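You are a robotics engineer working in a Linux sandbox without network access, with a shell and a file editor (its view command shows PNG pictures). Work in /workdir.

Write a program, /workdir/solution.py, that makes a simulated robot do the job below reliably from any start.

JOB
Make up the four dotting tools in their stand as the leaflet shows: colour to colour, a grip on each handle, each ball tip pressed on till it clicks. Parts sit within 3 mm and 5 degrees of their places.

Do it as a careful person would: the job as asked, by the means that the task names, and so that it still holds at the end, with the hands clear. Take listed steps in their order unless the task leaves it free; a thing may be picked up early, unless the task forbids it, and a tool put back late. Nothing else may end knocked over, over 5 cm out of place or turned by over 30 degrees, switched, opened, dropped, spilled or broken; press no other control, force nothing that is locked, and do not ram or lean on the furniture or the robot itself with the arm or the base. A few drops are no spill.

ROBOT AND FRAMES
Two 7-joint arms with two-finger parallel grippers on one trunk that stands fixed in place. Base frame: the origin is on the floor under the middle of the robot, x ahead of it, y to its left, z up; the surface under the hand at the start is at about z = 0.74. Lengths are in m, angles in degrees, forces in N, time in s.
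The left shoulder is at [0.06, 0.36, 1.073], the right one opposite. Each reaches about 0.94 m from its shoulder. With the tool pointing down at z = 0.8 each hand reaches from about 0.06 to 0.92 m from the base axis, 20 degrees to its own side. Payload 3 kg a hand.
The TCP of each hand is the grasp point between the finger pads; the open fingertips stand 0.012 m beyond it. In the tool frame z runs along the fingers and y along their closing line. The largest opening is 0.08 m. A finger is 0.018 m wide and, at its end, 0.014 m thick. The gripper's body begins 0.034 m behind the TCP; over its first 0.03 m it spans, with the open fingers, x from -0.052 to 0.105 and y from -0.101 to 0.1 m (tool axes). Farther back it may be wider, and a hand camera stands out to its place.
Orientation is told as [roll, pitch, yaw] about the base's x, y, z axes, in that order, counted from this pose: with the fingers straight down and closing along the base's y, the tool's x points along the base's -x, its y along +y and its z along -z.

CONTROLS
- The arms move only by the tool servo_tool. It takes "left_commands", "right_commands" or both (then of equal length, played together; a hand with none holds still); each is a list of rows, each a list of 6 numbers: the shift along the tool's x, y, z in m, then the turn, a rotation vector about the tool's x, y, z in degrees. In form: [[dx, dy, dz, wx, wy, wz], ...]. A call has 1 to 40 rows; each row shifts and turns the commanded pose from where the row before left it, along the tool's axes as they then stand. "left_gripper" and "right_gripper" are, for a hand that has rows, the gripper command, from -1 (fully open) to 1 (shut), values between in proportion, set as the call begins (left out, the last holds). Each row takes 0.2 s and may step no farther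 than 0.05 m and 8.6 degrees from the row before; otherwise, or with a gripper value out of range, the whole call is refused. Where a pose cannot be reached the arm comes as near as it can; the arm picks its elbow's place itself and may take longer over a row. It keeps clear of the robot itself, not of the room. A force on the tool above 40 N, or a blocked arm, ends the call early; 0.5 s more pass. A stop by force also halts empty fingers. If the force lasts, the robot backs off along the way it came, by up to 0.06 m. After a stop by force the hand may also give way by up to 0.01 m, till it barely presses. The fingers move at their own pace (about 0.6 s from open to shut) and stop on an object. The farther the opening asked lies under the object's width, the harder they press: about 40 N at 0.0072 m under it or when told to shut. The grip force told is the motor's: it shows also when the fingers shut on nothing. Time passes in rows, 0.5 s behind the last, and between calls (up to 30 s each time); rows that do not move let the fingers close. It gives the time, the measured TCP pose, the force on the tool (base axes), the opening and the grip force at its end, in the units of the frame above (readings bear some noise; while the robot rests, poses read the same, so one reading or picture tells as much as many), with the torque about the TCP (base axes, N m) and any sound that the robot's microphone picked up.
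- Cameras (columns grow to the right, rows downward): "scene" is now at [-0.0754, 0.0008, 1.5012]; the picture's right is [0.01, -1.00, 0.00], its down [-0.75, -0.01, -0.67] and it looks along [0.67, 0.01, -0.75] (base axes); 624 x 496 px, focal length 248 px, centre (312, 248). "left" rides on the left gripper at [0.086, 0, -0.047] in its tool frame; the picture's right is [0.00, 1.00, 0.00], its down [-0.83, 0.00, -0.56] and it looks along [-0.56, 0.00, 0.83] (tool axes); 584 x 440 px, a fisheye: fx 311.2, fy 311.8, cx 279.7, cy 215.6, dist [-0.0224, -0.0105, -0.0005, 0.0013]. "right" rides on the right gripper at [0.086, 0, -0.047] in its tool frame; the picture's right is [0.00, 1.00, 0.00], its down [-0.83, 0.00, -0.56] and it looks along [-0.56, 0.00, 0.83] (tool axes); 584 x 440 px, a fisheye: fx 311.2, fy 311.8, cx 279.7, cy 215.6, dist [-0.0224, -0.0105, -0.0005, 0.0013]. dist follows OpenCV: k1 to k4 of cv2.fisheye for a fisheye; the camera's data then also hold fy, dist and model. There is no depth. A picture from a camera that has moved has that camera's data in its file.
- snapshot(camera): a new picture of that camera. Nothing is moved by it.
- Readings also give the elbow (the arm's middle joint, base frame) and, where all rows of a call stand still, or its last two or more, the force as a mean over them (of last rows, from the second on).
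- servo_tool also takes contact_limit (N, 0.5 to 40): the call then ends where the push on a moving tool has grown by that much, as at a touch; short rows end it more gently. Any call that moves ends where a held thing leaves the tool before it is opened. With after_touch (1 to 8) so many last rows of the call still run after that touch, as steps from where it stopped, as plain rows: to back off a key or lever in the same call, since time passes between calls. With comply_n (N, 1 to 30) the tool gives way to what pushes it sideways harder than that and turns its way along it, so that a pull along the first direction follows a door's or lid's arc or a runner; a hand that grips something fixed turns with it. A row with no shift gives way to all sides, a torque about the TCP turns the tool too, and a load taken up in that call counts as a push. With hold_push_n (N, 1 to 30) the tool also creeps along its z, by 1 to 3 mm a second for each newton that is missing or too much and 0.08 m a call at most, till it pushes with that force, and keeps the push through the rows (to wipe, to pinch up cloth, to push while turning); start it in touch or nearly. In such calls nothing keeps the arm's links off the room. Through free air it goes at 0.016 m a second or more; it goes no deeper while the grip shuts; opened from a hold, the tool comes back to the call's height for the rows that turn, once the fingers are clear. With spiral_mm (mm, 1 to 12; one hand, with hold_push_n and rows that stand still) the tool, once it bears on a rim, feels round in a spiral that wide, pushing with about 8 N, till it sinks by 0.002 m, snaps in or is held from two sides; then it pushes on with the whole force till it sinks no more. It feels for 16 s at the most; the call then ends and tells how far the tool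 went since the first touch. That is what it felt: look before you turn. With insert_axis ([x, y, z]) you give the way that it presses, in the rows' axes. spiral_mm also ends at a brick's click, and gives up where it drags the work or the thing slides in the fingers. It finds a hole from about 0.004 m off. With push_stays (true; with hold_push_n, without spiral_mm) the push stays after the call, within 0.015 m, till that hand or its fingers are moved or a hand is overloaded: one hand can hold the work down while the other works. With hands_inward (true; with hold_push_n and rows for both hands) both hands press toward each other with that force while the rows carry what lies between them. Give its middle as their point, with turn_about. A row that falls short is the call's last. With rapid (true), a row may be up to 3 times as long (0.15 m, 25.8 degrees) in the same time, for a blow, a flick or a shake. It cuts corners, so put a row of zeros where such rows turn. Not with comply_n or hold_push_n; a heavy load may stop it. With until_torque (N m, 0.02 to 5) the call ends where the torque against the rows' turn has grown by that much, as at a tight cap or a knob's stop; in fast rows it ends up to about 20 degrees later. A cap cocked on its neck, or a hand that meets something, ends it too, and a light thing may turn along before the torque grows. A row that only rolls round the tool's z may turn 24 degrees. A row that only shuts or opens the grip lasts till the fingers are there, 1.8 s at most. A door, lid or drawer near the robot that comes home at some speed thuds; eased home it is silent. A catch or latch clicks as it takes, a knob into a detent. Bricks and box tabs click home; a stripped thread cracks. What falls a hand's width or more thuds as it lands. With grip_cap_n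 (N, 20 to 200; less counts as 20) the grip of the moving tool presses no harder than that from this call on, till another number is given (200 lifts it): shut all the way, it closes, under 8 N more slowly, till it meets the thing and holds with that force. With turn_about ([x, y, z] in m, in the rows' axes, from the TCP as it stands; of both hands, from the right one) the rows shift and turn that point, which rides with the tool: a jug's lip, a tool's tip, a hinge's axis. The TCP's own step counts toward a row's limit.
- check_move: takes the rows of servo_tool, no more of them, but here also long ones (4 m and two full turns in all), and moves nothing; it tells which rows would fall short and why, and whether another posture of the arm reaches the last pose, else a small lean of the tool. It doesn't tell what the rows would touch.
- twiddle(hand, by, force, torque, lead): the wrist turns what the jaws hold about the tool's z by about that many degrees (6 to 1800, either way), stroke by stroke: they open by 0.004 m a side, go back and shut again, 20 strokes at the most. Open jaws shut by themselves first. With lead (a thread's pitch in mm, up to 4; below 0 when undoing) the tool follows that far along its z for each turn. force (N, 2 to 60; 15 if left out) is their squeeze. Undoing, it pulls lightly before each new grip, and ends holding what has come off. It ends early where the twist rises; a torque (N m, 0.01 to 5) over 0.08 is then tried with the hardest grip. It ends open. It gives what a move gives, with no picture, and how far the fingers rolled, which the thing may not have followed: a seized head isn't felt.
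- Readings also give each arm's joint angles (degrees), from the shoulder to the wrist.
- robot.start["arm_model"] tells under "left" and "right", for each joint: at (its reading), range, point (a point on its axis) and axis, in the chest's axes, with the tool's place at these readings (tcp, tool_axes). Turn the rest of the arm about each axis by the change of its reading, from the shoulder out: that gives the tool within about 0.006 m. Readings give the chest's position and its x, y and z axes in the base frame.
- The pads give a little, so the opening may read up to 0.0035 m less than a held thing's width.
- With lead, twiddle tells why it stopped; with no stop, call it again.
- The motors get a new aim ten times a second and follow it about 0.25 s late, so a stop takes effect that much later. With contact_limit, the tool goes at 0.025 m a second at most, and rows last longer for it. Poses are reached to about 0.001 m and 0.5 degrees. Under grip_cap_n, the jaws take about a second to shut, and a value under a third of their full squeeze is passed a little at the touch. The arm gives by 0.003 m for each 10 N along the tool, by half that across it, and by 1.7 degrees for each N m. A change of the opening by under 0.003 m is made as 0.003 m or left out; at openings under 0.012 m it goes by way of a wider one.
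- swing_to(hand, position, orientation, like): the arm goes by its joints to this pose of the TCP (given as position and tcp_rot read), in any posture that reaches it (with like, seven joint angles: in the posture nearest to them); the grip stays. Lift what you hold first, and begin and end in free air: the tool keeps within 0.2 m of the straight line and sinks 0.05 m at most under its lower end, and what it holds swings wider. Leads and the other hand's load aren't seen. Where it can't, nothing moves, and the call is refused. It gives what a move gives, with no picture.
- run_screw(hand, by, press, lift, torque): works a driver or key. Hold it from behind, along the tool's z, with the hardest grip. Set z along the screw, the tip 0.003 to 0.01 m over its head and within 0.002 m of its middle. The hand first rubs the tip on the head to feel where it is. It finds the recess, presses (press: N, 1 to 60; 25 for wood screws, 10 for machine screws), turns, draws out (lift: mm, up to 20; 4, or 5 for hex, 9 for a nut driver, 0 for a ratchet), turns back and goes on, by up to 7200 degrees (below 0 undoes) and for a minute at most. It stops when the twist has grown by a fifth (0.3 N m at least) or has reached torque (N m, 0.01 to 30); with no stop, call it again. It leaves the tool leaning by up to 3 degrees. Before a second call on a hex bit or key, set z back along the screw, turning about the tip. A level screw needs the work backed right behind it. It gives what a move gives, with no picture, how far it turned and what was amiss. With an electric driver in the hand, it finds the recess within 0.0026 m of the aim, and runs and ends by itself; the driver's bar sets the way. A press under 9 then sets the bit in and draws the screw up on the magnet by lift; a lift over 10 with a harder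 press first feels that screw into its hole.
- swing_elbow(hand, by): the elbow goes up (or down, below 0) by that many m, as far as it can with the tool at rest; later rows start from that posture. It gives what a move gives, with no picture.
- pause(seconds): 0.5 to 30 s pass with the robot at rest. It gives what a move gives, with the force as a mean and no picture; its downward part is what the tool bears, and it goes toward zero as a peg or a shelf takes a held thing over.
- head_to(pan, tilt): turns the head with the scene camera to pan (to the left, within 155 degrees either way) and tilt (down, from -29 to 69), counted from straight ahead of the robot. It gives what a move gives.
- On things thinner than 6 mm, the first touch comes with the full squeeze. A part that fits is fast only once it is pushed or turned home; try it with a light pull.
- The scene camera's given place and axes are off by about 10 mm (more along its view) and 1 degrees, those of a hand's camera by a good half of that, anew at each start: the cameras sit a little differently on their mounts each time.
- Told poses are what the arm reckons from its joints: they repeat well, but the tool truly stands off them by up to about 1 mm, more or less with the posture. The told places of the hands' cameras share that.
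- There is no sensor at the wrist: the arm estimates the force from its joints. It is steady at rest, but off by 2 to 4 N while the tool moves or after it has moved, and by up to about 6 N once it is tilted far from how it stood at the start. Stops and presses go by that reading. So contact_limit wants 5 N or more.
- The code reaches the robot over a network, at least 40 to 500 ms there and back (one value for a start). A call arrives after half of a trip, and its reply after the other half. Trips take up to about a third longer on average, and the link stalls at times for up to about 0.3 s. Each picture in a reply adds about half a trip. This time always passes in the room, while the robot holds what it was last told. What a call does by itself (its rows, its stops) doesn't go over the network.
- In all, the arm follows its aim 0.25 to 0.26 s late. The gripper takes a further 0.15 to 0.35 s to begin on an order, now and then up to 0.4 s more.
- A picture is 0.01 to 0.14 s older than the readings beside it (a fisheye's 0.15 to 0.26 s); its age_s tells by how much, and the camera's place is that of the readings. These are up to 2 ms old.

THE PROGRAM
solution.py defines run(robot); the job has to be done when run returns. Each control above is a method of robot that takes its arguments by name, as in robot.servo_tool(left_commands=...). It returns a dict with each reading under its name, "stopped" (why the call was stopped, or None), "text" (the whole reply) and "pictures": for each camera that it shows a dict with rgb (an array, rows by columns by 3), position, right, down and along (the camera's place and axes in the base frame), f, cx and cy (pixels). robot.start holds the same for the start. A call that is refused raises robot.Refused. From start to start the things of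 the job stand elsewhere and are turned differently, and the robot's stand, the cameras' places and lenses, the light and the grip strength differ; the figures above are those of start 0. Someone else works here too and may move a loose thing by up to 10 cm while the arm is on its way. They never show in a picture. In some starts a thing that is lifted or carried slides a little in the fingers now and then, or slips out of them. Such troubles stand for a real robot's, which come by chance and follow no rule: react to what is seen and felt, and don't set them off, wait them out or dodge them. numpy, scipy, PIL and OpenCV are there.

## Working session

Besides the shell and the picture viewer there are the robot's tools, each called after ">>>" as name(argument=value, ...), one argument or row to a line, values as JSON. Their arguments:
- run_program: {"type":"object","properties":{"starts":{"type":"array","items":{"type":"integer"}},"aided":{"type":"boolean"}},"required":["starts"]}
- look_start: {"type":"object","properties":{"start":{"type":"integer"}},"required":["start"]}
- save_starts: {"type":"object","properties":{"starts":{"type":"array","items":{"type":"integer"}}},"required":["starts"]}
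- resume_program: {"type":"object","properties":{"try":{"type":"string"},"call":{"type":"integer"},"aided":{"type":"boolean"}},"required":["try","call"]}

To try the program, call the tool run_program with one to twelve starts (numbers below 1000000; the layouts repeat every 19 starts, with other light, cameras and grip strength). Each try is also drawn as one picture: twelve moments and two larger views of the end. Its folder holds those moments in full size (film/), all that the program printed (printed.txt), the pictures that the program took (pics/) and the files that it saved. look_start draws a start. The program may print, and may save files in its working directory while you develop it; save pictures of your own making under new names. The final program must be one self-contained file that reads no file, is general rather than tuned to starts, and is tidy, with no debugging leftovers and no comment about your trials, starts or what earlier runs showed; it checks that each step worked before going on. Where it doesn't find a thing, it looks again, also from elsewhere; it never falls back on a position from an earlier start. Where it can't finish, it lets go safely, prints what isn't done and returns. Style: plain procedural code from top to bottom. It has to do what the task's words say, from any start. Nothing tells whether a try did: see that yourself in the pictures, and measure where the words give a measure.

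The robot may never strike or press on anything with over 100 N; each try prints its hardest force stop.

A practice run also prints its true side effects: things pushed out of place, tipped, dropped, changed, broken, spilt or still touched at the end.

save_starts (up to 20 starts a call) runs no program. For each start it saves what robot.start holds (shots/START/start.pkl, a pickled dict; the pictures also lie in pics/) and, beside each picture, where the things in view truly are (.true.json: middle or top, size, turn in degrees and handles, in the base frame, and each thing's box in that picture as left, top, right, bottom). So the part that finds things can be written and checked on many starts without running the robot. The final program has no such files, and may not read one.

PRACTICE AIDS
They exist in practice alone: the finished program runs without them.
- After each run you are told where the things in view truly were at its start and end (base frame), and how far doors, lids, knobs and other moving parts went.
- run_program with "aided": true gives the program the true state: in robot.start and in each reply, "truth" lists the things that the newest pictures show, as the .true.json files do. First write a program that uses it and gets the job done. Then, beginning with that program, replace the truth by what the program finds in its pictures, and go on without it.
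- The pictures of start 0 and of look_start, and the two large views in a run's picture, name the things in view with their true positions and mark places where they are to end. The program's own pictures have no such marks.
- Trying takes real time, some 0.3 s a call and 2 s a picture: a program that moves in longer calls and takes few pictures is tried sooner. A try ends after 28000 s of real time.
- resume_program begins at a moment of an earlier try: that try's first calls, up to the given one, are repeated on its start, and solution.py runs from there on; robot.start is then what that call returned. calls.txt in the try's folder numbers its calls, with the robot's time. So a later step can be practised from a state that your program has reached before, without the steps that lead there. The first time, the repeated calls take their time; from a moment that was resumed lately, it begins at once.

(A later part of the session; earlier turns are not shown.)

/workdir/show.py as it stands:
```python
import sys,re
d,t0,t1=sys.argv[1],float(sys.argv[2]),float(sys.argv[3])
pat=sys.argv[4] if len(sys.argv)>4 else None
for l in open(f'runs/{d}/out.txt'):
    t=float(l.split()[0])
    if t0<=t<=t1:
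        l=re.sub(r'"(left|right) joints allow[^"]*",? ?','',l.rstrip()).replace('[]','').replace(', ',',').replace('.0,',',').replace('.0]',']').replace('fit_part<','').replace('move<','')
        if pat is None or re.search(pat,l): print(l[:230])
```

>>> run_program(
  starts=[98,99,101,102,111,107,108,104,100,95,105,103],
)

```text
start 98: the program ran to its end; ended at 502 s after 305 calls; force stops 0; side effects: tools red is still touched; picture: runs/013_start98/film.png
truly, at the start (base frame, m): tool stand middle [0.868, 0.019, 0.759], turned 94.0 degrees; red tool handle middle [0.7, 0.323, 0.758], turned 93.0 degrees; grey finger grip middle [0.739, -0.199, 0.76], turned -74.0 degrees; yellow tool handle middle [0.709, 0.173, 0.758], turned 93.0 degrees; grey finger grip middle [0.753, -0.247, 0.76], turned -74.0 degrees; green tool handle middle [0.706, 0.223, 0.758], turned 93.0 degrees; grey finger grip middle [0.766, -0.295, 0.76], turned -74.0 degrees; blue tool handle middle [0.703, 0.273, 0.758], turned 93.0 degrees; grey finger grip middle [0.779, -0.343, 0.76], turned -74.0 degrees; red ball tip middle [0.833, -0.276, 0.763], turned 106.0 degrees; yellow ball tip middle [0.82, -0.228, 0.764], turned 106.0 degrees; green ball tip middle [0.807, -0.18, 0.766], turned 106.0 degrees; blue ball tip middle [0.847, -0.325, 0.768], turned 106.0 degrees; handle tray middle [0.709, 0.248, 0.749], turned -87.0 degrees
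truly, at the end (base frame, m): tool stand middle [0.868, 0.019, 0.759], turned 94.0 degrees; red tool handle middle [0.536, -0.39, 0.975], turned -9.0 degrees; grey finger grip middle [0.739, -0.199, 0.76], turned -74.0 degrees; yellow tool handle middle [0.864, -0.011, 0.8], turned -170.0 degrees; grey finger grip middle [0.753, -0.247, 0.76], turned -74.0 degrees; green tool handle middle [0.86, 0.049, 0.8], turned 11.0 degrees; grey finger grip middle [0.766, -0.295, 0.76], turned -74.0 degrees; blue tool handle middle [0.856, 0.109, 0.8], turned -17.0 degrees; grey finger grip middle [0.779, -0.343, 0.76], turned -74.0 degrees; red ball tip middle [0.833, -0.276, 0.763], turned 106.0 degrees; yellow ball tip middle [0.82, -0.228, 0.764], turned 106.0 degrees; green ball tip middle [0.807, -0.18, 0.766], turned 106.0 degrees; blue ball tip middle [0.847, -0.325, 0.768], turned 106.0 degrees; yellow fabric paint middle [0.71, 0.5, 0.779], turned -60.0 degrees; fabric paint caddy middle [0.625, 0.57, 0.753], turned -90.0 degrees; pink fabric paint middle [0.71, 0.565, 0.779], turned -75.0 degrees
228 green handle: the handle does not show in its place
306 red handle: the right hand was stopped: stopped in row 28 (right hand): the arm was blocked; the commanded pose is now the measured one
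334 red handle: the right hand was stopped: stopped in row 7 (right hand): the arm was blocked; the commanded pose is now the measured one
375 red handle: the handle has slid in the fingers
400 red handle: the table is not felt under the hand
421 red handle: the table is not felt under the hand
444 red handle: the table is not felt under the hand
467 red handle: the table is not felt under the hand
491 Stopped: the table is not felt under the hand
502 Not done: red handle, red grip, red tip, yellow grip, yellow tip, green grip, green tip, blue grip, blue tip

start 99: the program ran to its end; ended at 688 s after 475 calls; force stops 0; side effects: none; picture: runs/013_start99/film.png
truly, at the start (base frame, m): tool stand middle [0.763, -0.136, 0.759], turned 98.0 degrees; red tool handle middle [0.717, 0.252, 0.758], turned 76.0 degrees; grey finger grip middle [0.554, -0.24, 0.76], turned -98.0 degrees; yellow tool handle middle [0.681, 0.106, 0.758], turned 76.0 degrees; grey finger grip middle [0.547, -0.29, 0.76], turned -98.0 degrees; green tool handle middle [0.693, 0.154, 0.758], turned 76.0 degrees; grey finger grip middle [0.54, -0.339, 0.76], turned -98.0 degrees; blue tool handle middle [0.705, 0.203, 0.758], turned 76.0 degrees; grey finger grip middle [0.534, -0.389, 0.76], turned -98.0 degrees; red ball tip middle [0.61, -0.349, 0.763], turned 82.0 degrees; yellow ball tip middle [0.617, -0.3, 0.764], turned 82.0 degrees; green ball tip middle [0.624, -0.25, 0.766], turned 82.0 degrees; blue ball tip middle [0.603, -0.399, 0.768], turned 82.0 degrees; handle tray middle [0.703, 0.177, 0.749], turned -104.0 degrees; tip tray middle [0.579, -0.32, 0.745], turned -98.0 degrees; leaflet middle [0.945, -0.018, 0.873], turned -90.0 degrees
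truly, at the end (base frame, m): tool stand middle [0.763, -0.136, 0.759], turned 98.0 degrees; red tool handle middle [0.77, -0.226, 0.8], turned 36.0 degrees; grey finger grip middle [0.745, -0.048, 0.827], turned -93.0 degrees; yellow tool handle middle [0.761, -0.167, 0.8], turned 33.0 degrees; grey finger grip middle [0.753, -0.107, 0.827], turned -83.0 degrees; green tool handle middle [0.753, -0.107, 0.8], turned -165.0 degrees; grey finger grip middle [0.761, -0.167, 0.827], turned -8.0 degrees; blue tool handle middle [0.745, -0.048, 0.8], turned 19.0 degrees; grey finger grip middle [0.769, -0.226, 0.827], turned -49.0 degrees; red ball tip middle [0.77, -0.226, 0.86], turned 124.0 degrees; yellow ball tip middle [0.761, -0.167, 0.861], turned 124.0 degrees; green ball tip middle [0.753, -0.108, 0.863], turned 94.0 degrees; blue ball tip middle [0.745, -0.048, 0.865], turned 143.0 degrees; yellow fabric paint middle [0.56, 0.45, 0.779], turned -60.0 degrees; pink fabric paint middle [0.56, 0.515, 0.779], turned -75.0 degrees; tip tray middle [0.578, -0.32, 0.745], turned -98.0 degrees
145 green handle: the right hand was stopped: stopped in row 9 (right hand): the held thing left the tool; the commanded pose is now the measured one
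688 All four tools are made up.

start 101: the program ran to its end; ended at 566 s after 412 calls; force stops 0; side effects: none; picture: runs/013_start101/film.png
truly, at the start (base frame, m): tool stand middle [0.672, -0.027, 0.759], turned 89.0 degrees; red tool handle middle [0.568, 0.327, 0.758], turned 67.0 degrees; grey finger grip middle [0.53, -0.291, 0.76], turned -98.0 degrees; yellow tool handle middle [0.51, 0.188, 0.758], turned 67.0 degrees; grey finger grip middle [0.522, -0.34, 0.76], turned -98.0 degrees; green tool handle middle [0.529, 0.234, 0.758], turned 67.0 degrees; grey finger grip middle [0.515, -0.39, 0.76], turned -98.0 degrees; blue tool handle middle [0.548, 0.281, 0.758], turned 67.0 degrees; grey finger grip middle [0.507, -0.439, 0.76], turned -98.0 degrees; red ball tip middle [0.584, -0.4, 0.763], turned 82.0 degrees; yellow ball tip middle [0.591, -0.351, 0.764], turned 82.0 degrees; green ball tip middle [0.599, -0.301, 0.766], turned 82.0 degrees; blue ball tip middle [0.577, -0.45, 0.768], turned 82.0 degrees; tip tray middle [0.553, -0.37, 0.745], turned -98.0 degrees; handle tray middle [0.543, 0.255, 0.749], turned -113.0 degrees
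truly, at the end (base frame, m): tool stand middle [0.672, -0.027, 0.759], turned 89.0 degrees; red tool handle middle [0.664, -0.117, 0.8], turned 24.0 degrees; grey finger grip middle [0.668, 0.064, 0.827], turned -93.0 degrees; yellow tool handle middle [0.665, -0.057, 0.8], turned 19.0 degrees; grey finger grip middle [0.667, 0.003, 0.827], turned -102.0 degrees; green tool handle middle [0.667, 0.003, 0.8], turned 22.0 degrees; grey finger grip middle [0.665, -0.057, 0.827], turned -19.0 degrees; blue tool handle middle [0.668, 0.063, 0.8], turned 31.0 degrees; grey finger grip middle [0.663, -0.117, 0.827], turned -10.0 degrees; red ball tip middle [0.664, -0.116, 0.862], turned 153.0 degrees; yellow ball tip middle [0.665, -0.057, 0.861], turned 87.0 degrees; green ball tip middle [0.667, 0.003, 0.863], turned 88.0 degrees; blue ball tip middle [0.667, 0.063, 0.865], turned -164.0 degrees; yellow fabric paint middle [0.51, 0.45, 0.779], turned -60.0 degrees; pink fabric paint middle [0.51, 0.515, 0.779], turned -75.0 degrees; tip tray middle [0.553, -0.371, 0.745], turned -99.0 degrees
566 All four tools are made up.

start 102: the program ran to its end; ended at 549 s after 419 calls; force stops 0; side effects: none; picture: runs/013_start102/film.png
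truly, at the start (base frame, m): tool stand middle [0.744, -0.034, 0.759], turned 128.0 degrees; red tool handle middle [0.604, 0.296, 0.758], turned 96.0 degrees; grey finger grip middle [0.644, -0.277, 0.76], turned -95.0 degrees; yellow tool handle middle [0.619, 0.147, 0.758], turned 96.0 degrees; grey finger grip middle [0.64, -0.327, 0.76], turned -95.0 degrees; green tool handle middle [0.614, 0.197, 0.758], turned 96.0 degrees; grey finger grip middle [0.636, -0.377, 0.76], turned -95.0 degrees; blue tool handle middle [0.609, 0.247, 0.758], turned 96.0 degrees; grey finger grip middle [0.632, -0.427, 0.76], turned -95.0 degrees; red ball tip middle [0.706, -0.383, 0.763], turned 85.0 degrees; yellow ball tip middle [0.71, -0.333, 0.764], turned 85.0 degrees; green ball tip middle [0.714, -0.283, 0.766], turned 85.0 degrees; blue ball tip middle [0.702, -0.433, 0.768], turned 85.0 degrees; tip tray middle [0.673, -0.355, 0.745], turned -95.0 degrees; handle tray middle [0.616, 0.222, 0.749], turned -84.0 degrees; leaflet middle [0.999, -0.037, 0.873], turned -100.0 degrees
truly, at the end (base frame, m): tool stand middle [0.744, -0.034, 0.759], turned 128.0 degrees; red tool handle middle [0.795, -0.109, 0.8], turned 8.0 degrees; grey finger grip middle [0.794, -0.109, 0.827], turned -124.0 degrees; yellow tool handle middle [0.758, -0.061, 0.8], turned -5.0 degrees; grey finger grip middle [0.758, -0.062, 0.827], turned -125.0 degrees; green tool handle middle [0.721, -0.014, 0.8], turned 12.0 degrees; grey finger grip middle [0.721, -0.014, 0.827], turned -45.0 degrees; blue tool handle middle [0.684, 0.033, 0.8], turned 11.0 degrees; grey finger grip middle [0.684, 0.033, 0.827], turned -29.0 degrees; red ball tip middle [0.795, -0.109, 0.86], turned 157.0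 degrees; yellow ball tip middle [0.758, -0.062, 0.861], turned 73.0 degrees; green ball tip middle [0.721, -0.014, 0.863], turned 85.0 degrees; blue ball tip middle [0.684, 0.033, 0.865], turned 163.0 degrees; yellow fabric paint middle [0.61, 0.45, 0.779], turned -60.0 degrees; pink fabric paint middle [0.61, 0.515, 0.779], turned -75.0 degrees; fabric paint caddy middle [0.525, 0.52, 0.753], turned -90.0 degrees
549 All four tools are made up.

start 111: the program ran to its end; ended at 587 s after 408 calls; force stops 0; side effects: none; picture: runs/013_start111/film.png
truly, at the start (base frame, m): tool stand middle [0.749, -0.039, 0.759], turned 175.0 degrees; red tool handle middle [0.735, 0.32, 0.758], turned 83.0 degrees; grey finger grip middle [0.728, -0.268, 0.76], turned -101.0 degrees; yellow tool handle middle [0.716, 0.171, 0.758], turned 83.0 degrees; grey finger grip middle [0.718, -0.317, 0.76], turned -101.0 degrees; green tool handle middle [0.722, 0.221, 0.758], turned 83.0 degrees; grey finger grip middle [0.709, -0.366, 0.76], turned -101.0 degrees; blue tool handle middle [0.728, 0.27, 0.758], turned 83.0 degrees; grey finger grip middle [0.699, -0.415, 0.76], turned -101.0 degrees; red ball tip middle [0.777, -0.379, 0.763], turned 79.0 degrees; yellow ball tip middle [0.787, -0.33, 0.764], turned 79.0 degrees; green ball tip middle [0.796, -0.281, 0.766], turned 79.0 degrees; blue ball tip middle [0.768, -0.428, 0.768], turned 79.0 degrees
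truly, at the end (base frame, m): tool stand middle [0.749, -0.039, 0.759], turned 175.0 degrees; red tool handle middle [0.838, -0.052, 0.8], turned 174.0 degrees; grey finger grip middle [0.838, -0.052, 0.827], turned 157.0 degrees; yellow tool handle middle [0.778, -0.047, 0.8], turned 13.0 degrees; grey finger grip middle [0.779, -0.047, 0.827], turned 44.0 degrees; green tool handle middle [0.718, -0.042, 0.8], turned 17.0 degrees; grey finger grip middle [0.718, -0.042, 0.827], turned -26.0 degrees; blue tool handle middle [0.659, -0.037, 0.8], turned 21.0 degrees; grey finger grip middle [0.659, -0.038, 0.827], turned -16.0 degrees; red ball tip middle [0.838, -0.052, 0.86], turned 157.0 degrees; yellow ball tip middle [0.778, -0.047, 0.861], turned 67.0 degrees; green ball tip middle [0.719, -0.042, 0.863], turned 96.0 degrees; blue ball tip middle [0.659, -0.037, 0.865], turned 175.0 degrees; yellow fabric paint middle [0.66, 0.45, 0.779], turned -60.0 degrees; fabric paint caddy middle [0.575, 0.52, 0.753], turned -90.0 degrees; pink fabric paint middle [0.66, 0.515, 0.779], turned -75.0 degrees
587 All four tools are made up.

start 107: the program ran to its end; ended at 572 s after 423 calls; force stops 0; side effects: none; picture: runs/013_start107/film.png
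truly, at the start (base frame, m): tool stand middle [0.622, 0.028, 0.759], turned 155.0 degrees; red tool handle middle [0.506, 0.364, 0.758], turned 112.0 degrees; grey finger grip middle [0.497, -0.238, 0.76], turned -70.0 degrees; yellow tool handle middle [0.563, 0.225, 0.758], turned 112.0 degrees; grey finger grip middle [0.514, -0.285, 0.76], turned -70.0 degrees; green tool handle middle [0.544, 0.272, 0.758], turned 112.0 degrees; grey finger grip middle [0.531, -0.332, 0.76], turned -70.0 degrees; blue tool handle middle [0.525, 0.318, 0.758], turned 112.0 degrees; grey finger grip middle [0.549, -0.379, 0.76], turned -70.0 degrees; red ball tip middle [0.597, -0.308, 0.763], turned 110.0 degrees; yellow ball tip middle [0.58, -0.261, 0.764], turned 110.0 degrees; green ball tip middle [0.563, -0.214, 0.766], turned 110.0 degrees; blue ball tip middle [0.614, -0.355, 0.768], turned 110.0 degrees; tip tray middle [0.556, -0.297, 0.745], turned -70.0 degrees; handle tray middle [0.539, 0.296, 0.749], turned -68.0 degrees
truly, at the end (base frame, m): tool stand middle [0.622, 0.028, 0.759], turned 155.0 degrees; red tool handle middle [0.701, -0.015, 0.8], turned 21.0 degrees; grey finger grip middle [0.701, -0.016, 0.827], turned -58.0 degrees; yellow tool handle middle [0.647, 0.01, 0.8], turned 20.0 degrees; grey finger grip middle [0.592, 0.035, 0.827], turned -64.0 degrees; green tool handle middle [0.592, 0.035, 0.8], turned 23.0 degrees; grey finger grip middle [0.647, 0.01, 0.827], turned -22.0 degrees; blue tool handle middle [0.537, 0.06, 0.8], turned 27.0 degrees; grey finger grip middle [0.537, 0.06, 0.827], turned -34.0 degrees; red ball tip middle [0.701, -0.015, 0.86], turned 169.0 degrees; yellow ball tip middle [0.647, 0.01, 0.861], turned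 165.0 degrees; green ball tip middle [0.592, 0.035, 0.863], turned 122.0 degrees; blue ball tip middle [0.537, 0.059, 0.865], turned 140.0 degrees; yellow fabric paint middle [0.51, 0.5, 0.779], turned -60.0 degrees; handle tray middle [0.539, 0.295, 0.749], turned -67.0 degrees; tip tray middle [0.556, -0.296, 0.745], turned -70.0 degrees
276 red grip: the grip is no longer where it was seen
572 All four tools are made up.

start 108: the program ran to its end; ended at 716 s after 452 calls; force stops 0; side effects: none; picture: runs/013_start108/film.png
truly, at the start (base frame, m): tool stand middle [0.787, -0.025, 0.759], turned 105.0 degrees; red tool handle middle [0.579, 0.322, 0.758], turned 112.0 degrees; grey finger grip middle [0.633, -0.225, 0.76], turned -103.0 degrees; yellow tool handle middle [0.635, 0.183, 0.758], turned 112.0 degrees; grey finger grip middle [0.622, -0.274, 0.76], turned -103.0 degrees; green tool handle middle [0.616, 0.229, 0.758], turned 112.0 degrees; grey finger grip middle [0.611, -0.323, 0.76], turned -103.0 degrees; blue tool handle middle [0.598, 0.275, 0.758], turned 112.0 degrees; grey finger grip middle [0.6, -0.372, 0.76], turned -103.0 degrees; red ball tip middle [0.68, -0.338, 0.763], turned 77.0 degrees; yellow ball tip middle [0.691, -0.289, 0.764], turned 77.0 degrees; green ball tip middle [0.701, -0.241, 0.766], turned 77.0 degrees; blue ball tip middle [0.669, -0.387, 0.768], turned 77.0 degrees; handle tray middle [0.611, 0.254, 0.749], turned -68.0 degrees; tip tray middle [0.651, -0.306, 0.745], turned -103.0 degrees
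truly, at the end (base frame, m): tool stand middle [0.787, -0.025, 0.759], turned 105.0 degrees; red tool handle middle [0.804, -0.113, 0.8], turned -23.0 degrees; grey finger grip middle [0.774, 0.003, 0.827], turned 43.0 degrees; yellow tool handle middle [0.789, -0.055, 0.8], turned 165.0 degrees; grey finger grip middle [0.759, 0.061, 0.827], turned 29.0 degrees; green tool handle middle [0.774, 0.003, 0.8], turned 149.0 degrees; grey finger grip middle [0.789, -0.055, 0.827], turned 18.0 degrees; blue tool handle middle [0.758, 0.061, 0.8], turned 173.0 degrees; grey finger grip middle [0.804, -0.113, 0.827], turned -56.0 degrees; red ball tip middle [0.804, -0.114, 0.86], turned 125.0 degrees; yellow ball tip middle [0.79, -0.056, 0.862], turned -159.0 degrees; green ball tip middle [0.773, 0.003, 0.863], turned -162.0 degrees; blue ball tip middle [0.758, 0.061, 0.865], turned -48.0 degrees; yellow fabric paint middle [0.61, 0.5, 0.779], turned -60.0 degrees; pink fabric paint middle [0.61, 0.565, 0.779], turned -75.0 degrees; tip tray middle [0.651, -0.306, 0.745], turned -103.0 degrees
716 All four tools are made up.

start 104: the program ran to its end; ended at 1064 s after 649 calls; force stops 0; side effects: none; picture: runs/013_start104/film.png
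truly, at the start (base frame, m): tool stand middle [0.725, 0.05, 0.759], turned 176.0 degrees; red tool handle middle [0.645, 0.358, 0.758], turned 121.0 degrees; grey finger grip middle [0.632, -0.18, 0.76], turned -112.0 degrees; yellow tool handle middle [0.723, 0.23, 0.758], turned 121.0 degrees; grey finger grip middle [0.613, -0.226, 0.76], turned -112.0 degrees; green tool handle middle [0.697, 0.273, 0.758], turned 121.0 degrees; grey finger grip middle [0.594, -0.273, 0.76], turned -112.0 degrees; blue tool handle middle [0.671, 0.315, 0.758], turned 121.0 degrees; grey finger grip middle [0.575, -0.319, 0.76], turned -112.0 degrees; red ball tip middle [0.659, -0.299, 0.763], turned 68.0 degrees; yellow ball tip middle [0.678, -0.253, 0.764], turned 68.0 degrees; green ball tip middle [0.697, -0.207, 0.766], turned 68.0 degrees; blue ball tip middle [0.64, -0.346, 0.768], turned 68.0 degrees; tip tray middle [0.636, -0.263, 0.745], turned -112.0 degrees; handle tray middle [0.688, 0.296, 0.749], turned -59.0 degrees; leaflet middle [0.972, 0.009, 0.873], turned -90.0 degrees
truly, at the end (base frame, m): tool stand middle [0.725, 0.05, 0.759], turned 176.0 degrees; red tool handle middle [0.814, 0.038, 0.8], turned -163.0 degrees; grey finger grip middle [0.613, -0.15, 0.756], turned -176.0 degrees; yellow tool handle middle [0.755, 0.043, 0.8], turned -176.0 degrees; grey finger grip middle [0.755, 0.043, 0.827], turned 50.0 degrees; green tool handle middle [0.695, 0.047, 0.8], turned 25.0 degrees; grey finger grip middle [0.814, 0.038, 0.827], turned 29.0 degrees; blue tool handle middle [0.635, 0.05, 0.8], turned 27.0 degrees; grey finger grip middle [0.694, 0.046, 0.827], turned -88.0 degrees; red ball tip middle [0.815, 0.038, 0.861], turned 169.0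 degrees; yellow ball tip middle [0.754, 0.042, 0.861], turned -137.0 degrees; green ball tip middle [0.695, 0.047, 0.863], turned 81.0 degrees; blue ball tip middle [0.639, -0.346, 0.768], turned 67.0 degrees; yellow fabric paint middle [0.61, 0.5, 0.779], turned -60.0 degrees; pink fabric paint middle [0.61, 0.565, 0.779], turned -75.0 degrees; fabric paint caddy middle [0.525, 0.57, 0.753], turned -90.0 degrees
458 blue grip: the right hand was stopped: stopped in row 3 (right hand): the held thing left the tool; the commanded pose is now the measured one
529 blue grip: no grip was found that a hand can take
598 blue grip: no grip was found that a hand can take
679 blue grip: the grip is no longer where it was seen
755 blue grip: no grip was found that a hand can take
830 blue grip: no grip was found that a hand can take
910 blue grip: no grip was found that a hand can take
1063 Not done: blue grip, blue tip

start 100: the program ran to its end; ended at 623 s after 410 calls; force stops 0; side effects: none; picture: runs/013_start100/film.png
truly, at the start (base frame, m): tool stand middle [0.701, 0.055, 0.759], turned -19.0 degrees; red tool handle middle [0.713, 0.355, 0.758], turned 103.0 degrees; grey finger grip middle [0.595, -0.162, 0.76], turned -79.0 degrees; yellow tool handle middle [0.746, 0.209, 0.758], turned 103.0 degrees; grey finger grip middle [0.605, -0.211, 0.76], turned -79.0 degrees; green tool handle middle [0.735, 0.258, 0.758], turned 103.0 degrees; grey finger grip middle [0.615, -0.26, 0.76], turned -79.0 degrees; blue tool handle middle [0.724, 0.306, 0.758], turned 103.0 degrees; grey finger grip middle [0.624, -0.309, 0.76], turned -79.0 degrees; red ball tip middle [0.683, -0.246, 0.763], turned 101.0 degrees; yellow ball tip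 middle [0.673, -0.197, 0.764], turned 101.0 degrees; green ball tip middle [0.663, -0.148, 0.766], turned 101.0 degrees; blue ball tip middle [0.693, -0.295, 0.768], turned 101.0 degrees; tip tray middle [0.644, -0.228, 0.745], turned -79.0 degrees; handle tray middle [0.734, 0.283, 0.749], turned -77.0 degrees; yellow fabric paint middle [0.61, 0.5, 0.779], turned -60.0 degrees
truly, at the end (base frame, m): tool stand middle [0.701, 0.055, 0.759], turned -19.0 degrees; red tool handle middle [0.618, 0.089, 0.8], turned 28.0 degrees; grey finger grip middle [0.618, 0.089, 0.827], turned -60.0 degrees; yellow tool handle middle [0.675, 0.071, 0.8], turned 27.0 degrees; grey finger grip middle [0.675, 0.071, 0.827], turned -91.0 degrees; green tool handle middle [0.732, 0.051, 0.8], turned 166.0 degrees; grey finger grip middle [0.788, 0.032, 0.827], turned -175.0 degrees; blue tool handle middle [0.788, 0.032, 0.8], turned -173.0 degrees; grey finger grip middle [0.731, 0.051, 0.827], turned 108.0 degrees; red ball tip middle [0.618, 0.089, 0.86], turned 126.0 degrees; yellow ball tip middle [0.675, 0.071, 0.861], turned 83.0 degrees; green ball tip middle [0.732, 0.051, 0.863], turned -139.0 degrees; blue ball tip middle [0.788, 0.032, 0.865], turned -36.0 degrees; tip tray middle [0.644, -0.228, 0.745], turned -79.0 degrees; handle tray middle [0.733, 0.287, 0.749], turned -78.0 degrees; folded blue t-shirt middle [0.785, 0.566, 0.771], turned -89.0 degrees
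623 All four tools are made up.

start 95: the program ran to its end; ended at 697 s after 418 calls; force stops 0; side effects: none; picture: runs/013_start95/film.png
truly, at the start (base frame, m): tool stand middle [0.604, 0.046, 0.759], turned -28.0 degrees; red tool handle middle [0.648, 0.373, 0.758], turned 96.0 degrees; grey finger grip middle [0.56, -0.218, 0.76], turned -105.0 degrees; yellow tool handle middle [0.663, 0.224, 0.758], turned 96.0 degrees; grey finger grip middle [0.547, -0.267, 0.76], turned -105.0 degrees; green tool handle middle [0.658, 0.273, 0.758], turned 96.0 degrees; grey finger grip middle [0.534, -0.315, 0.76], turned -105.0 degrees; blue tool handle middle [0.653, 0.323, 0.758], turned 96.0 degrees; grey finger grip middle [0.52, -0.363, 0.76], turned -105.0 degrees; red ball tip middle [0.601, -0.333, 0.763], turned 75.0 degrees; yellow ball tip middle [0.614, -0.285, 0.764], turned 75.0 degrees; green ball tip middle [0.627, -0.237, 0.766], turned 75.0 degrees; blue ball tip middle [0.588, -0.382, 0.768], turned 75.0 degrees; tip tray middle [0.574, -0.3, 0.745], turned -105.0 degrees; handle tray middle [0.66, 0.298, 0.749], turned -84.0 degrees
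truly, at the end (base frame, m): tool stand middle [0.604, 0.046, 0.759], turned -28.0 degrees; red tool handle middle [0.527, 0.093, 0.8], turned 21.0 degrees; grey finger grip middle [0.58, 0.065, 0.827], turned -94.0 degrees; yellow tool handle middle [0.58, 0.065, 0.8], turned 20.0 degrees; grey finger grip middle [0.685, 0.009, 0.827], turned -99.0 degrees; green tool handle middle [0.633, 0.037, 0.8], turned 23.0 degrees; grey finger grip middle [0.633, 0.037, 0.827], turned -99.0 degrees; blue tool handle middle [0.686, 0.009, 0.8], turned 23.0 degrees; grey finger grip middle [0.527, 0.092, 0.827], turned -64.0 degrees; red ball tip middle [0.527, 0.093, 0.86], turned 105.0 degrees; yellow ball tip middle [0.58, 0.065, 0.861], turned 74.0 degrees; green ball tip middle [0.633, 0.036, 0.863], turned 69.0 degrees; blue ball tip middle [0.686, 0.009, 0.865], turned 79.0 degrees; yellow fabric paint middle [0.56, 0.5, 0.779], turned -60.0 degrees; tip tray middle [0.574, -0.301, 0.745], turned -105.0 degrees; pink fabric paint middle [0.56, 0.565, 0.779], turned -75.0 degrees
448 red grip: the grip is no longer where it was seen
697 All four tools are made up.

start 105: the program ran to its end; ended at 967 s after 668 calls; force stops 0; side effects: none; picture: runs/013_start105/film.png
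truly, at the start (base frame, m): tool stand middle [0.684, -0.007, 0.759], turned -20.0 degrees; red tool handle middle [0.626, 0.327, 0.758], turned 113.0 degrees; grey finger grip middle [0.561, -0.246, 0.76], turned -90.0 degrees; yellow tool handle middle [0.686, 0.189, 0.758], turned 113.0 degrees; grey finger grip middle [0.561, -0.296, 0.76], turned -90.0 degrees; green tool handle middle [0.666, 0.235, 0.758], turned 113.0 degrees; grey finger grip middle [0.561, -0.346, 0.76], turned -90.0 degrees; blue tool handle middle [0.646, 0.281, 0.758], turned 113.0 degrees; grey finger grip middle [0.561, -0.396, 0.76], turned -90.0 degrees; red ball tip middle [0.631, -0.345, 0.763], turned 90.0 degrees; yellow ball tip middle [0.631, -0.295, 0.764], turned 90.0 degrees; green ball tip middle [0.631, -0.245, 0.766], turned 90.0 degrees; blue ball tip middle [0.631, -0.395, 0.768], turned 90.0 degrees; tip tray middle [0.596, -0.32, 0.745], turned -90.0 degrees
truly, at the end (base frame, m): tool stand middle [0.684, -0.007, 0.759], turned -20.0 degrees; red tool handle middle [0.601, 0.03, 0.8], turned 29.0 degrees; grey finger grip middle [0.714, -0.011, 0.827], turned -73.0 degrees; yellow tool handle middle [0.658, 0.009, 0.8], turned 22.0 degrees; grey finger grip middle [0.771, -0.032, 0.827], turned -108.0 degrees; green tool handle middle [0.715, -0.011, 0.8], turned 27.0 degrees; grey finger grip middle [0.601, 0.029, 0.827], turned -57.0 degrees; blue tool handle middle [0.771, -0.032, 0.8], turned 16.0 degrees; grey finger grip middle [0.658, 0.009, 0.827], turned -58.0 degrees; red ball tip middle [0.587, -0.107, 0.747], turned 117.0 degrees; yellow ball tip middle [0.658, 0.009, 0.861], turned 78.0 degrees; green ball tip middle [0.715, -0.011, 0.863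], turned 78.0 degrees; blue ball tip middle [0.771, -0.032, 0.865], turned 156.0 degrees; yellow fabric paint middle [0.56, 0.45, 0.779], turned -60.0 degrees; pink fabric paint middle [0.56, 0.515, 0.779], turned -75.0 degrees; tip tray middle [0.596, -0.32, 0.745], turned -90.0 degrees
341 yellow grip: the grip is no longer where it was seen
549 red tip: the right hand was stopped: stopped in row 14 (right hand): the held thing left the tool; the commanded pose is now the measured one
583 red tip: the tip is not between the fingers
609 red tip: the tip is no longer where it was seen
694 red tip: the tip is no longer where it was seen
782 red tip: the tip is not between the fingers
868 red tip: the tip is no longer where it was seen
952 red tip: the tip is no longer where it was seen
967 Not done: red tip

start 103: the program ran to its end; ended at 643 s after 413 calls; force stops 0; side effects: none; picture: runs/013_start103/film.png
truly, at the start (base frame, m): tool stand middle [0.626, -0.015, 0.759], turned 48.0 degrees; red tool handle middle [0.534, 0.335, 0.758], turned 105.0 degrees; grey finger grip middle [0.471, -0.223, 0.76], turned -79.0 degrees; yellow tool handle middle [0.574, 0.191, 0.758], turned 105.0 degrees; grey finger grip middle [0.48, -0.272, 0.76], turned -79.0 degrees; green tool handle middle [0.56, 0.239, 0.758], turned 105.0 degrees; grey finger grip middle [0.489, -0.321, 0.76], turned -79.0 degrees; blue tool handle middle [0.547, 0.287, 0.758], turned 105.0 degrees; grey finger grip middle [0.499, -0.37, 0.76], turned -79.0 degrees; red ball tip middle [0.558, -0.308, 0.763], turned 101.0 degrees; yellow ball tip middle [0.549, -0.259, 0.764], turned 101.0 degrees; green ball tip middle [0.539, -0.21, 0.766], turned 101.0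 degrees; blue ball tip middle [0.567, -0.357, 0.768], turned 101.0 degrees; tip tray middle [0.519, -0.29, 0.745], turned -79.0 degrees; handle tray middle [0.558, 0.264, 0.749], turned -75.0 degrees; leaflet middle [0.893, -0.05, 0.873], turned -87.0 degrees
truly, at the end (base frame, m): tool stand middle [0.626, -0.015, 0.759], turned 48.0 degrees; red tool handle middle [0.561, -0.078, 0.8], turned 20.0 degrees; grey finger grip middle [0.601, -0.033, 0.827], turned -67.0 degrees; yellow tool handle middle [0.602, -0.033, 0.8], turned 18.0 degrees; grey finger grip middle [0.681, 0.056, 0.827], turned -92.0 degrees; green tool handle middle [0.642, 0.012, 0.8], turned 21.0 degrees; grey finger grip middle [0.641, 0.012, 0.827], turned 1.0 degrees; blue tool handle middle [0.682, 0.056, 0.8], turned 29.0 degrees; grey finger grip middle [0.561, -0.078, 0.827], turned -50.0 degrees; red ball tip middle [0.561, -0.078, 0.861], turned 125.0 degrees; yellow ball tip middle [0.601, -0.033, 0.861], turned 163.0 degrees; green ball tip middle [0.642, 0.012, 0.863], turned 77.0 degrees; blue ball tip middle [0.682, 0.056, 0.865], turned 167.0 degrees; yellow fabric paint middle [0.51, 0.5, 0.779], turned -60.0 degrees; tip tray middle [0.519, -0.29, 0.745], turned -79.0 degrees; pink fabric paint middle [0.51, 0.565, 0.779], turned -75.0 degrees
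643 All four tools are made up.
```

```bash
cd /workdir; python3 show.py 013_start98 222 229 'FIT |SHOWS|servo' | cut -c1-200; python3 show.py 013_start98 270 402 | grep -v "PIC\|SPOT\|FIT" | cut -c1-215
```

```text
 224.6   servo l [859.8,49.5,829.9] [0.3,40.5,-161.9] j[35,69,-20,59,-23,28,-112] F[2,-1,2.2] w8.5 shift<slide_home<seat ["stopped in row 10 (left hand): the force on the tool changed by as much as wa
 226.1   servo l [859.8,49.5,829.8] [0.3,40.5,-161.9] j[35,69,-20,59,-23,28,-112] F[1.7,-1.2,1.3] w30.5 set_jaws<let_go<seat 
 227.7   servo l [859.3,49.7,889.7] [0.3,40.5,-161.9] j[35,61,-19,63,-24,30,-114] F[1.5,-2.5,2.2] w30.5 let_go<seat<bring 
 227.7 FIT fit_in_stand<shows_seated<g n1 handle green base[859.2,49.4,750.2] axis[-0.1,0,57.3] m=0.66 s=0.4 d[-0.2,0,0.1]
 227.7 SHOWS_SEATED False
 270.4   servo r [619.5,-122.7,1046.8] [53,26.9,31.1] j[-31,50,59,81,10,96,8] F[0.7,0.6,-2.4] w30.0 travel<hand_over<bring ['ELBOW -0.438']
 272.0   servo r [619.2,-75.5,1001.1] [52.9,26.9,31.1] j[-26,55,58,81,8,90,9] F[1.3,-0.6,-1.5] w30.0 hand_over<bring<fit_on ['ELBOW -0.420']
 273.4   servo r [618.1,-54.2,979.6] [53,26.9,31.1] j[-23,57,57,80,7,87,9] F[1.9,0,-1.7] w30.0 hand_over<bring<fit_on 
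 274.9   servo r [618.6,-35.3,961.6] [53,26.9,31.1] j[-20,59,56,79,6,86,9] F[1.4,-1.3,-1.9] w30.0 hand_over<bring<fit_on 
 276.9   servo r [618.7,-35.5,961.6] [52.7,27,30.9] j[-20,59,56,79,6,86,10] F[1.6,-1.2,-1.8] w8.5 set_jaws<close_on<hand_over 
 278.4   servo l [619.8,0.1,930.1] [-0.1,-45,-90.1] j[16,26,11,111,63,40,-113] F[1.5,-1.2,-2.2] w34.6 set_jaws<hand_over<bring 
 279.4   servo l [619.8,42.3,972] [-0.1,-45,-90.1] j[14,19,10,114,60,45,-112] F[1.1,-1.4,-1.8] w34.6 shift<hand_over<bring 
 279.4 CHECK_HOLD handle yellow base[-51.6,0.5,61.2] axis[37.1,0,-43.6] m=0.49 s=0.6 slid 0.0
 283.3   servo l [520.2,389.9,999.5] [-0.1,-0.2,-0.1] j[8,-10,-12,141,-2,48,-2] F[1.5,-0.4,-0.2] w34.6 travel<park<hand_over 
 289.5   servo r [864,-9.8,978.1] [-0.3,40.3,-162.2] j[-9,72,63,61,-85,43,-141] F[1.7,-1.5,0.6] w8.5 travel<line_up<seat 
 289.5 CHECK_HOLD handle yellow base[-51.5,0.8,58.7] axis[37.1,-0.1,-43.6] m=0.47 s=0.7 slid -1.9
 291.9   servo r [865.1,-10.6,875.4] [-0.2,40.3,-162.2] j[-6,79,56,57,-88,35,-138] F[0.7,-0.3,1.7] w8.5 line_up<seat<bring 
 291.9 CHECK_HOLD handle yellow base[-51.5,0.9,58.7] axis[37.2,-0.1,-43.6] m=0.57 s=0.3 slid -1.9
 293.2   servo r [864.1,-10.5,858.2] [-0.3,40.3,-162.2] j[-5,80,55,56,-89,34,-137] F[0.4,0,2.3] w8.5 settle<line_up<seat 
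 294.0   servo r [864.2,-11.7,859.8] [-0.2,40.3,-162.2] j[-5,80,55,56,-89,34,-137] F[0.1,1.2,0.9] w8.5 shift<settle<line_up 
 294.0 HEIGHT_OVER_SEAT 32.7
 296.6   servo r [864.5,-11.4,828.7] [-0.2,40.3,-162.2] j[-4,85,56,52,-91,33,-138] F[0.7,-1.4,1.8] w8.5 shift<slide_home<seat ["stopped in row 10 (right hand): the force on the tool changed by as much as was asked; 
 296.6 HEIGHT_OVER_SEAT 1.6
 298.2   servo r [864.5,-11.5,828.6] [-0.2,40.3,-162.2] j[-4,85,56,52,-91,33,-138] F[0.5,-1.6,1.5] w30.5 set_jaws<let_go<seat 
 299.8   servo r [864.6,-11.8,888.2] [-0.2,40.3,-162.2] j[-6,78,57,58,-88,36,-138] F[2.1,-0.1,-1.1] w30.5 let_go<seat<bring 
 299.8 SHOWS_SEATED True
 299.8 ===== handle red
 306.2   servo r [525.7,-373.2,996.3] [-0.2,2.1,11.2] j[-110,21,110,137,-25,55,6] F[0.6,2,1.2] w30.5 travel<park<lookouts ['the right forearm leant on something,up to 22 N','stopped in row 28 (right hand): the arm w
 306.2 PRINT red handle: the right hand was stopped: stopped in row 28 (right hand): the arm was blocked; the commanded pose is now the measured one
 308.3   pause r [525.7,-373.3,996.3] [-0.2,2.1,11.2] j[-110,21,110,137,-25,55,6] F[0.6,2,1.2] w30.5 recover<fit_on<fit_on<run ['the right forearm leant on something,up to 9 N','ELBOW -0.468']
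 310.1   servo l [520.3,390.1,999.3] [-0.1,-0.2,-0.1] j[8,-10,-12,141,-2,48,-2] F[0,-1.3,0.4] w29.5 set_jaws<recover<fit_on ['the right forearm leant on something,up to 9 N']
 311.2   servo r [525.8,-373.3,996.4] [-0.2,2.1,11.2] j[-110,21,110,137,-25,55,6] F[0.7,2,1.3] w30.5 set_jaws<recover<fit_on ['the right forearm leant on something,up to 9 N','ELBOW -0.468']
 313.8   servo l [760.2,335,960.3] [-0.1,14.9,-0.1] j[7,45,-8,66,6,85,-1] F[-2.4,0.1,0] w29.5 travel<lookouts<sightings_of ['the right forearm leant on something,up to 16 N']
 315.7   servo l [760.4,224.5,960.2] [-0.1,14.9,-0.1] j[13,48,-5,60,6,87,8] F[0.3,0.7,-0.7] w29.5 travel<lookouts<sightings_of ['the right forearm leant on something,up to 14 N']
 315.7 CHOOSE_GRASP ['left',0,np.float64(3.729254811532176)]
 318.7   servo l [681,322.7,905.5] [-0.1,0,3.7] j[12,25,-9,111,5,45,4] F[-0.8,-1.6,0.4] w29.5 travel<take<pick_up ['the right forearm leant on something,up to 17 N']
 320.4   servo l [681.1,322.3,810.9] [-0.1,0.1,3.7] j[10,35,-7,110,7,35,2] F[0.1,0.1,1.1] w29.5 take<pick_up<bring ['the right forearm leant on something,up to 12 N']
 321.4   servo l [681.5,322.8,802.1] [-0.1,0.1,3.7] j[10,36,-7,110,7,34,2] F[0.4,-0.2,0.9] w29.5 settle<take<pick_up ['the right forearm leant on something,up to 11 N']
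 323.6   servo l [681.2,322.9,762.3] [-0.1,0,3.7] j[11,41,-7,109,9,31,1] F[1.2,-0.3,-1] w29.5 shift<take<pick_up ['the right forearm leant on something,up to 12 N']
 325.5   servo l [681.2,323.2,762.3] [-0.1,0,3.7] j[11,41,-7,109,9,31,1] F[1.4,-0.2,-0.8] w11.6 set_jaws<close_on<take ['the right forearm leant on something,up to 11 N']
 326.7   servo l [681.7,322.6,812.6] [-0.1,0.1,3.7] j[12,35,-8,110,8,35,2] F[-0.8,-1.3,-1.1] w11.6 shift<take<pick_up ['the right forearm leant on something,up to 12 N']
 326.7 CHECK_HOLD handle red base[31.5,0.5,3.7] axis[-57.3,-0.1,-0.1] m=0.82 s=0.5 slid -0.0
 331.5   servo l [619.8,0.2,930.2] [-0.2,-45.1,-90] j[-17,36,49,114,36,27,-99] F[1.1,-1.4,-0.5] w11.6 travel<hand_over<bring ['the right forearm leant on something,up to 23 N']
 331.5 CHECK_HOLD handle red base[31.2,-1,3.3] axis[-57.3,0,0.2] m=0.48 s=2.0 slid -0.3
 333.8   servo r [573.2,-220.5,1025.5] [27.7,12.9,17.5] j[-61,30,76,114,-2,72,3] F[-1.5,0,-1] w30.5 travel<hand_over<bring ['the right forearm leant on something,up to 42 N','stopped in row 7 (right hand): the arm w
 333.8 PRINT red handle: the right hand was stopped: stopped in row 7 (right hand): the arm was blocked; the commanded pose is now the measured one
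 335.9   pause r [573.1,-220.4,1025.5] [27.8,12.9,17.6] j[-61,30,76,114,-2,72,3] F[-1.4,-0.1,-1.3] w30.5 recover<fit_on<fit_on<run ['the right forearm leant on something,up to 11 N','ELBOW -0.475']
 337.0   servo r [573.1,-220.4,1025.5] [27.8,12.9,17.6] j[-61,30,76,114,-2,72,3] F[-1.4,0,-1.3] w30.5 set_jaws<recover<fit_on ['the right forearm leant on something,up to 11 N','ELBOW -0.475']
 338.1   servo r [575.1,-223.6,1033.4] [27.8,12.9,17.5] j[-62,30,77,113,-1,73,2] F[0,0.6,-0.8] w30.5 shift<recover<fit_on ['the right forearm leant on something,up to 22 N','stopped in row 3 (right hand): the arm wa
 341.0   swing r [520.2,-390.3,1000.5] [-0.2,-0.2,0.1] j[-3,-9,-1,141,-0,49,-4] F[0.8,1.8,-0.2] w30.5 swing_back<recover<fit_on<fit_on ['the right forearm leant on something,up to 5 N']
 342.4   servo l [619.1,27.5,958.6] [-0.2,-45,-90] j[-22,31,51,116,37,31,-99] F[1.4,-1.8,-1.1] w11.6 shift<recover<fit_on 
 346.2   servo l [520.4,389.8,1000.4] [0,0.2,-0.2] j[-23,-10,19,140,4,49,-7] F[0.8,-0.9,-1.4] w11.6 travel<park<recover 
 350.1   servo l [620.3,-0.6,930] [-0.2,-45,-89.8] j[-22,39,54,115,27,24,-93] F[0.9,-1.6,-3.2] w11.6 travel<hand_over<bring 
 350.1 CHECK_HOLD handle red base[31.3,-0.8,3.4] axis[-57.3,0,0.2] m=0.50 s=0.5 slid -0.2
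 353.4   servo r [620.5,-122.9,1046.5] [49.5,20.8,22.3] j[3,27,8,90,41,93,-11] F[1.7,-1.5,-1.2] w30.5 travel<hand_over<bring 
 355.0   servo r [619.9,-76.7,1000.7] [49.5,20.9,22.4] j[6,32,9,90,42,87,-11] F[1.6,-1.1,0.4] w30.5 hand_over<bring<fit_on 
 356.4   servo r [619.5,-54.2,980.5] [49.5,20.9,22.4] j[7,34,10,90,42,84,-11] F[0.1,0,-1.9] w30.5 hand_over<bring<fit_on 
 357.9   servo r [619.2,-36.8,962.1] [49.5,20.9,22.4] j[9,36,11,89,42,82,-11] F[1.4,-1.3,-1.6] w30.5 hand_over<bring<fit_on 
 360.1   servo r [619.3,-37,962] [49.4,20.9,22.3] j[9,36,11,89,42,82,-11] F[1.4,-1.5,-1.7] w8.5 set_jaws<close_on<hand_over 
 361.6   servo l [620.3,-0.3,930.1] [-0.2,-44.9,-89.8] j[-22,39,54,115,26,24,-92] F[0.7,-2.2,-1.9] w34.6 set_jaws<hand_over<bring 
 362.6   servo l [620.4,42.2,972.1] [-0.1,-44.9,-89.8] j[-31,33,59,118,29,30,-94] F[1.8,-2,-1.3] w34.6 shift<hand_over<bring 
 362.6 CHECK_HOLD handle red base[-43.9,0.2,72.7] axis[29.5,0.1,-49.1] m=0.63 s=1.2 slid 5.2
 366.5   servo l [519.7,389.7,1000.3] [0.1,0.1,0.1] j[-33,-11,29,140,7,49,-9] F[-0.5,0.8,0.5] w34.6 travel<park<hand_over 
 372.7   servo r [868.5,-71.8,982.4] [0,31,-162] j[1,55,30,64,-37,37,-161] F[0.8,-0.9,-0.3] w8.5 travel<line_up<seat 
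 372.7 CHECK_HOLD handle red base[-45.1,1,71.6] axis[30.4,0,-48.6] m=0.53 s=1.2 slid 4.9
 375.3   servo r [868,-70.9,881.3] [-0.1,32.1,-162.1] j[3,63,26,64,-41,28,-157] F[0.7,0.5,1.9] w8.5 line_up<seat<bring 
 375.3 CHECK_HOLD handle red base[-55.6,-0.3,90.2] axis[30,0.1,-48.8] m=0.27 s=1.2 slid 26.2
 375.3 PRINT red handle: the handle has slid in the fingers
 377.7   pause r [868,-70.8,881.5] [-0.1,32.1,-162.1] j[3,63,26,64,-41,28,-157] F[0.7,0.7,1.8] w8.5 recover<fit_on<fit_on<run
 379.3   servo l [520.1,389.8,1000.3] [0.1,0.1,0.1] j[-33,-11,29,140,7,49,-9] F[0.7,0,0.3] w29.5 set_jaws<recover<fit_on 
 380.8   servo r [867.8,-70.5,921.7] [-0.1,32.1,-162.1] j[2,59,28,66,-40,30,-158] F[0.4,0.7,0] w8.5 shift<recover<fit_on 
 387.2   servo r [519.4,-390.2,999.5] [0.3,0,0.2] j[-7,-9,4,141,1,49,-5] F[1,1.1,0.9] w8.5 travel<park<recover 
 390.4   servo r [729.3,-68.7,980] [0,14.9,-0.1] j[16,53,13,49,-4,92,25] F[1.4,0.9,0.5] w8.5 travel<lookouts<free_spot 
 392.1   servo r [688,11.9,980.2] [0,14.9,-0.1] j[21,52,14,52,-3,90,32] F[0.2,0,-1.5] w8.5 travel<lookouts<free_spot 
 392.1 CHECK_HOLD handle red base[-56.9,-0.8,85.2] axis[31.2,0.2,-48] m=0.46 s=1.5 slid 22.7
 396.8   servo r [722,-62.1,867.6] [0.4,33,108.2] j[21,53,16,71,-47,74,-56] F[-0.3,0.9,0.3] w8.5 travel<set_down<bring 
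 400.1   servo r [721.5,-61.5,827] [0.4,33,108.2] j[22,56,15,70,-48,72,-54] F[0.4,1.3,1.9] w8.5 shift<set_down<bring 
 400.1 PRINT red handle: the table is not felt under the hand
```

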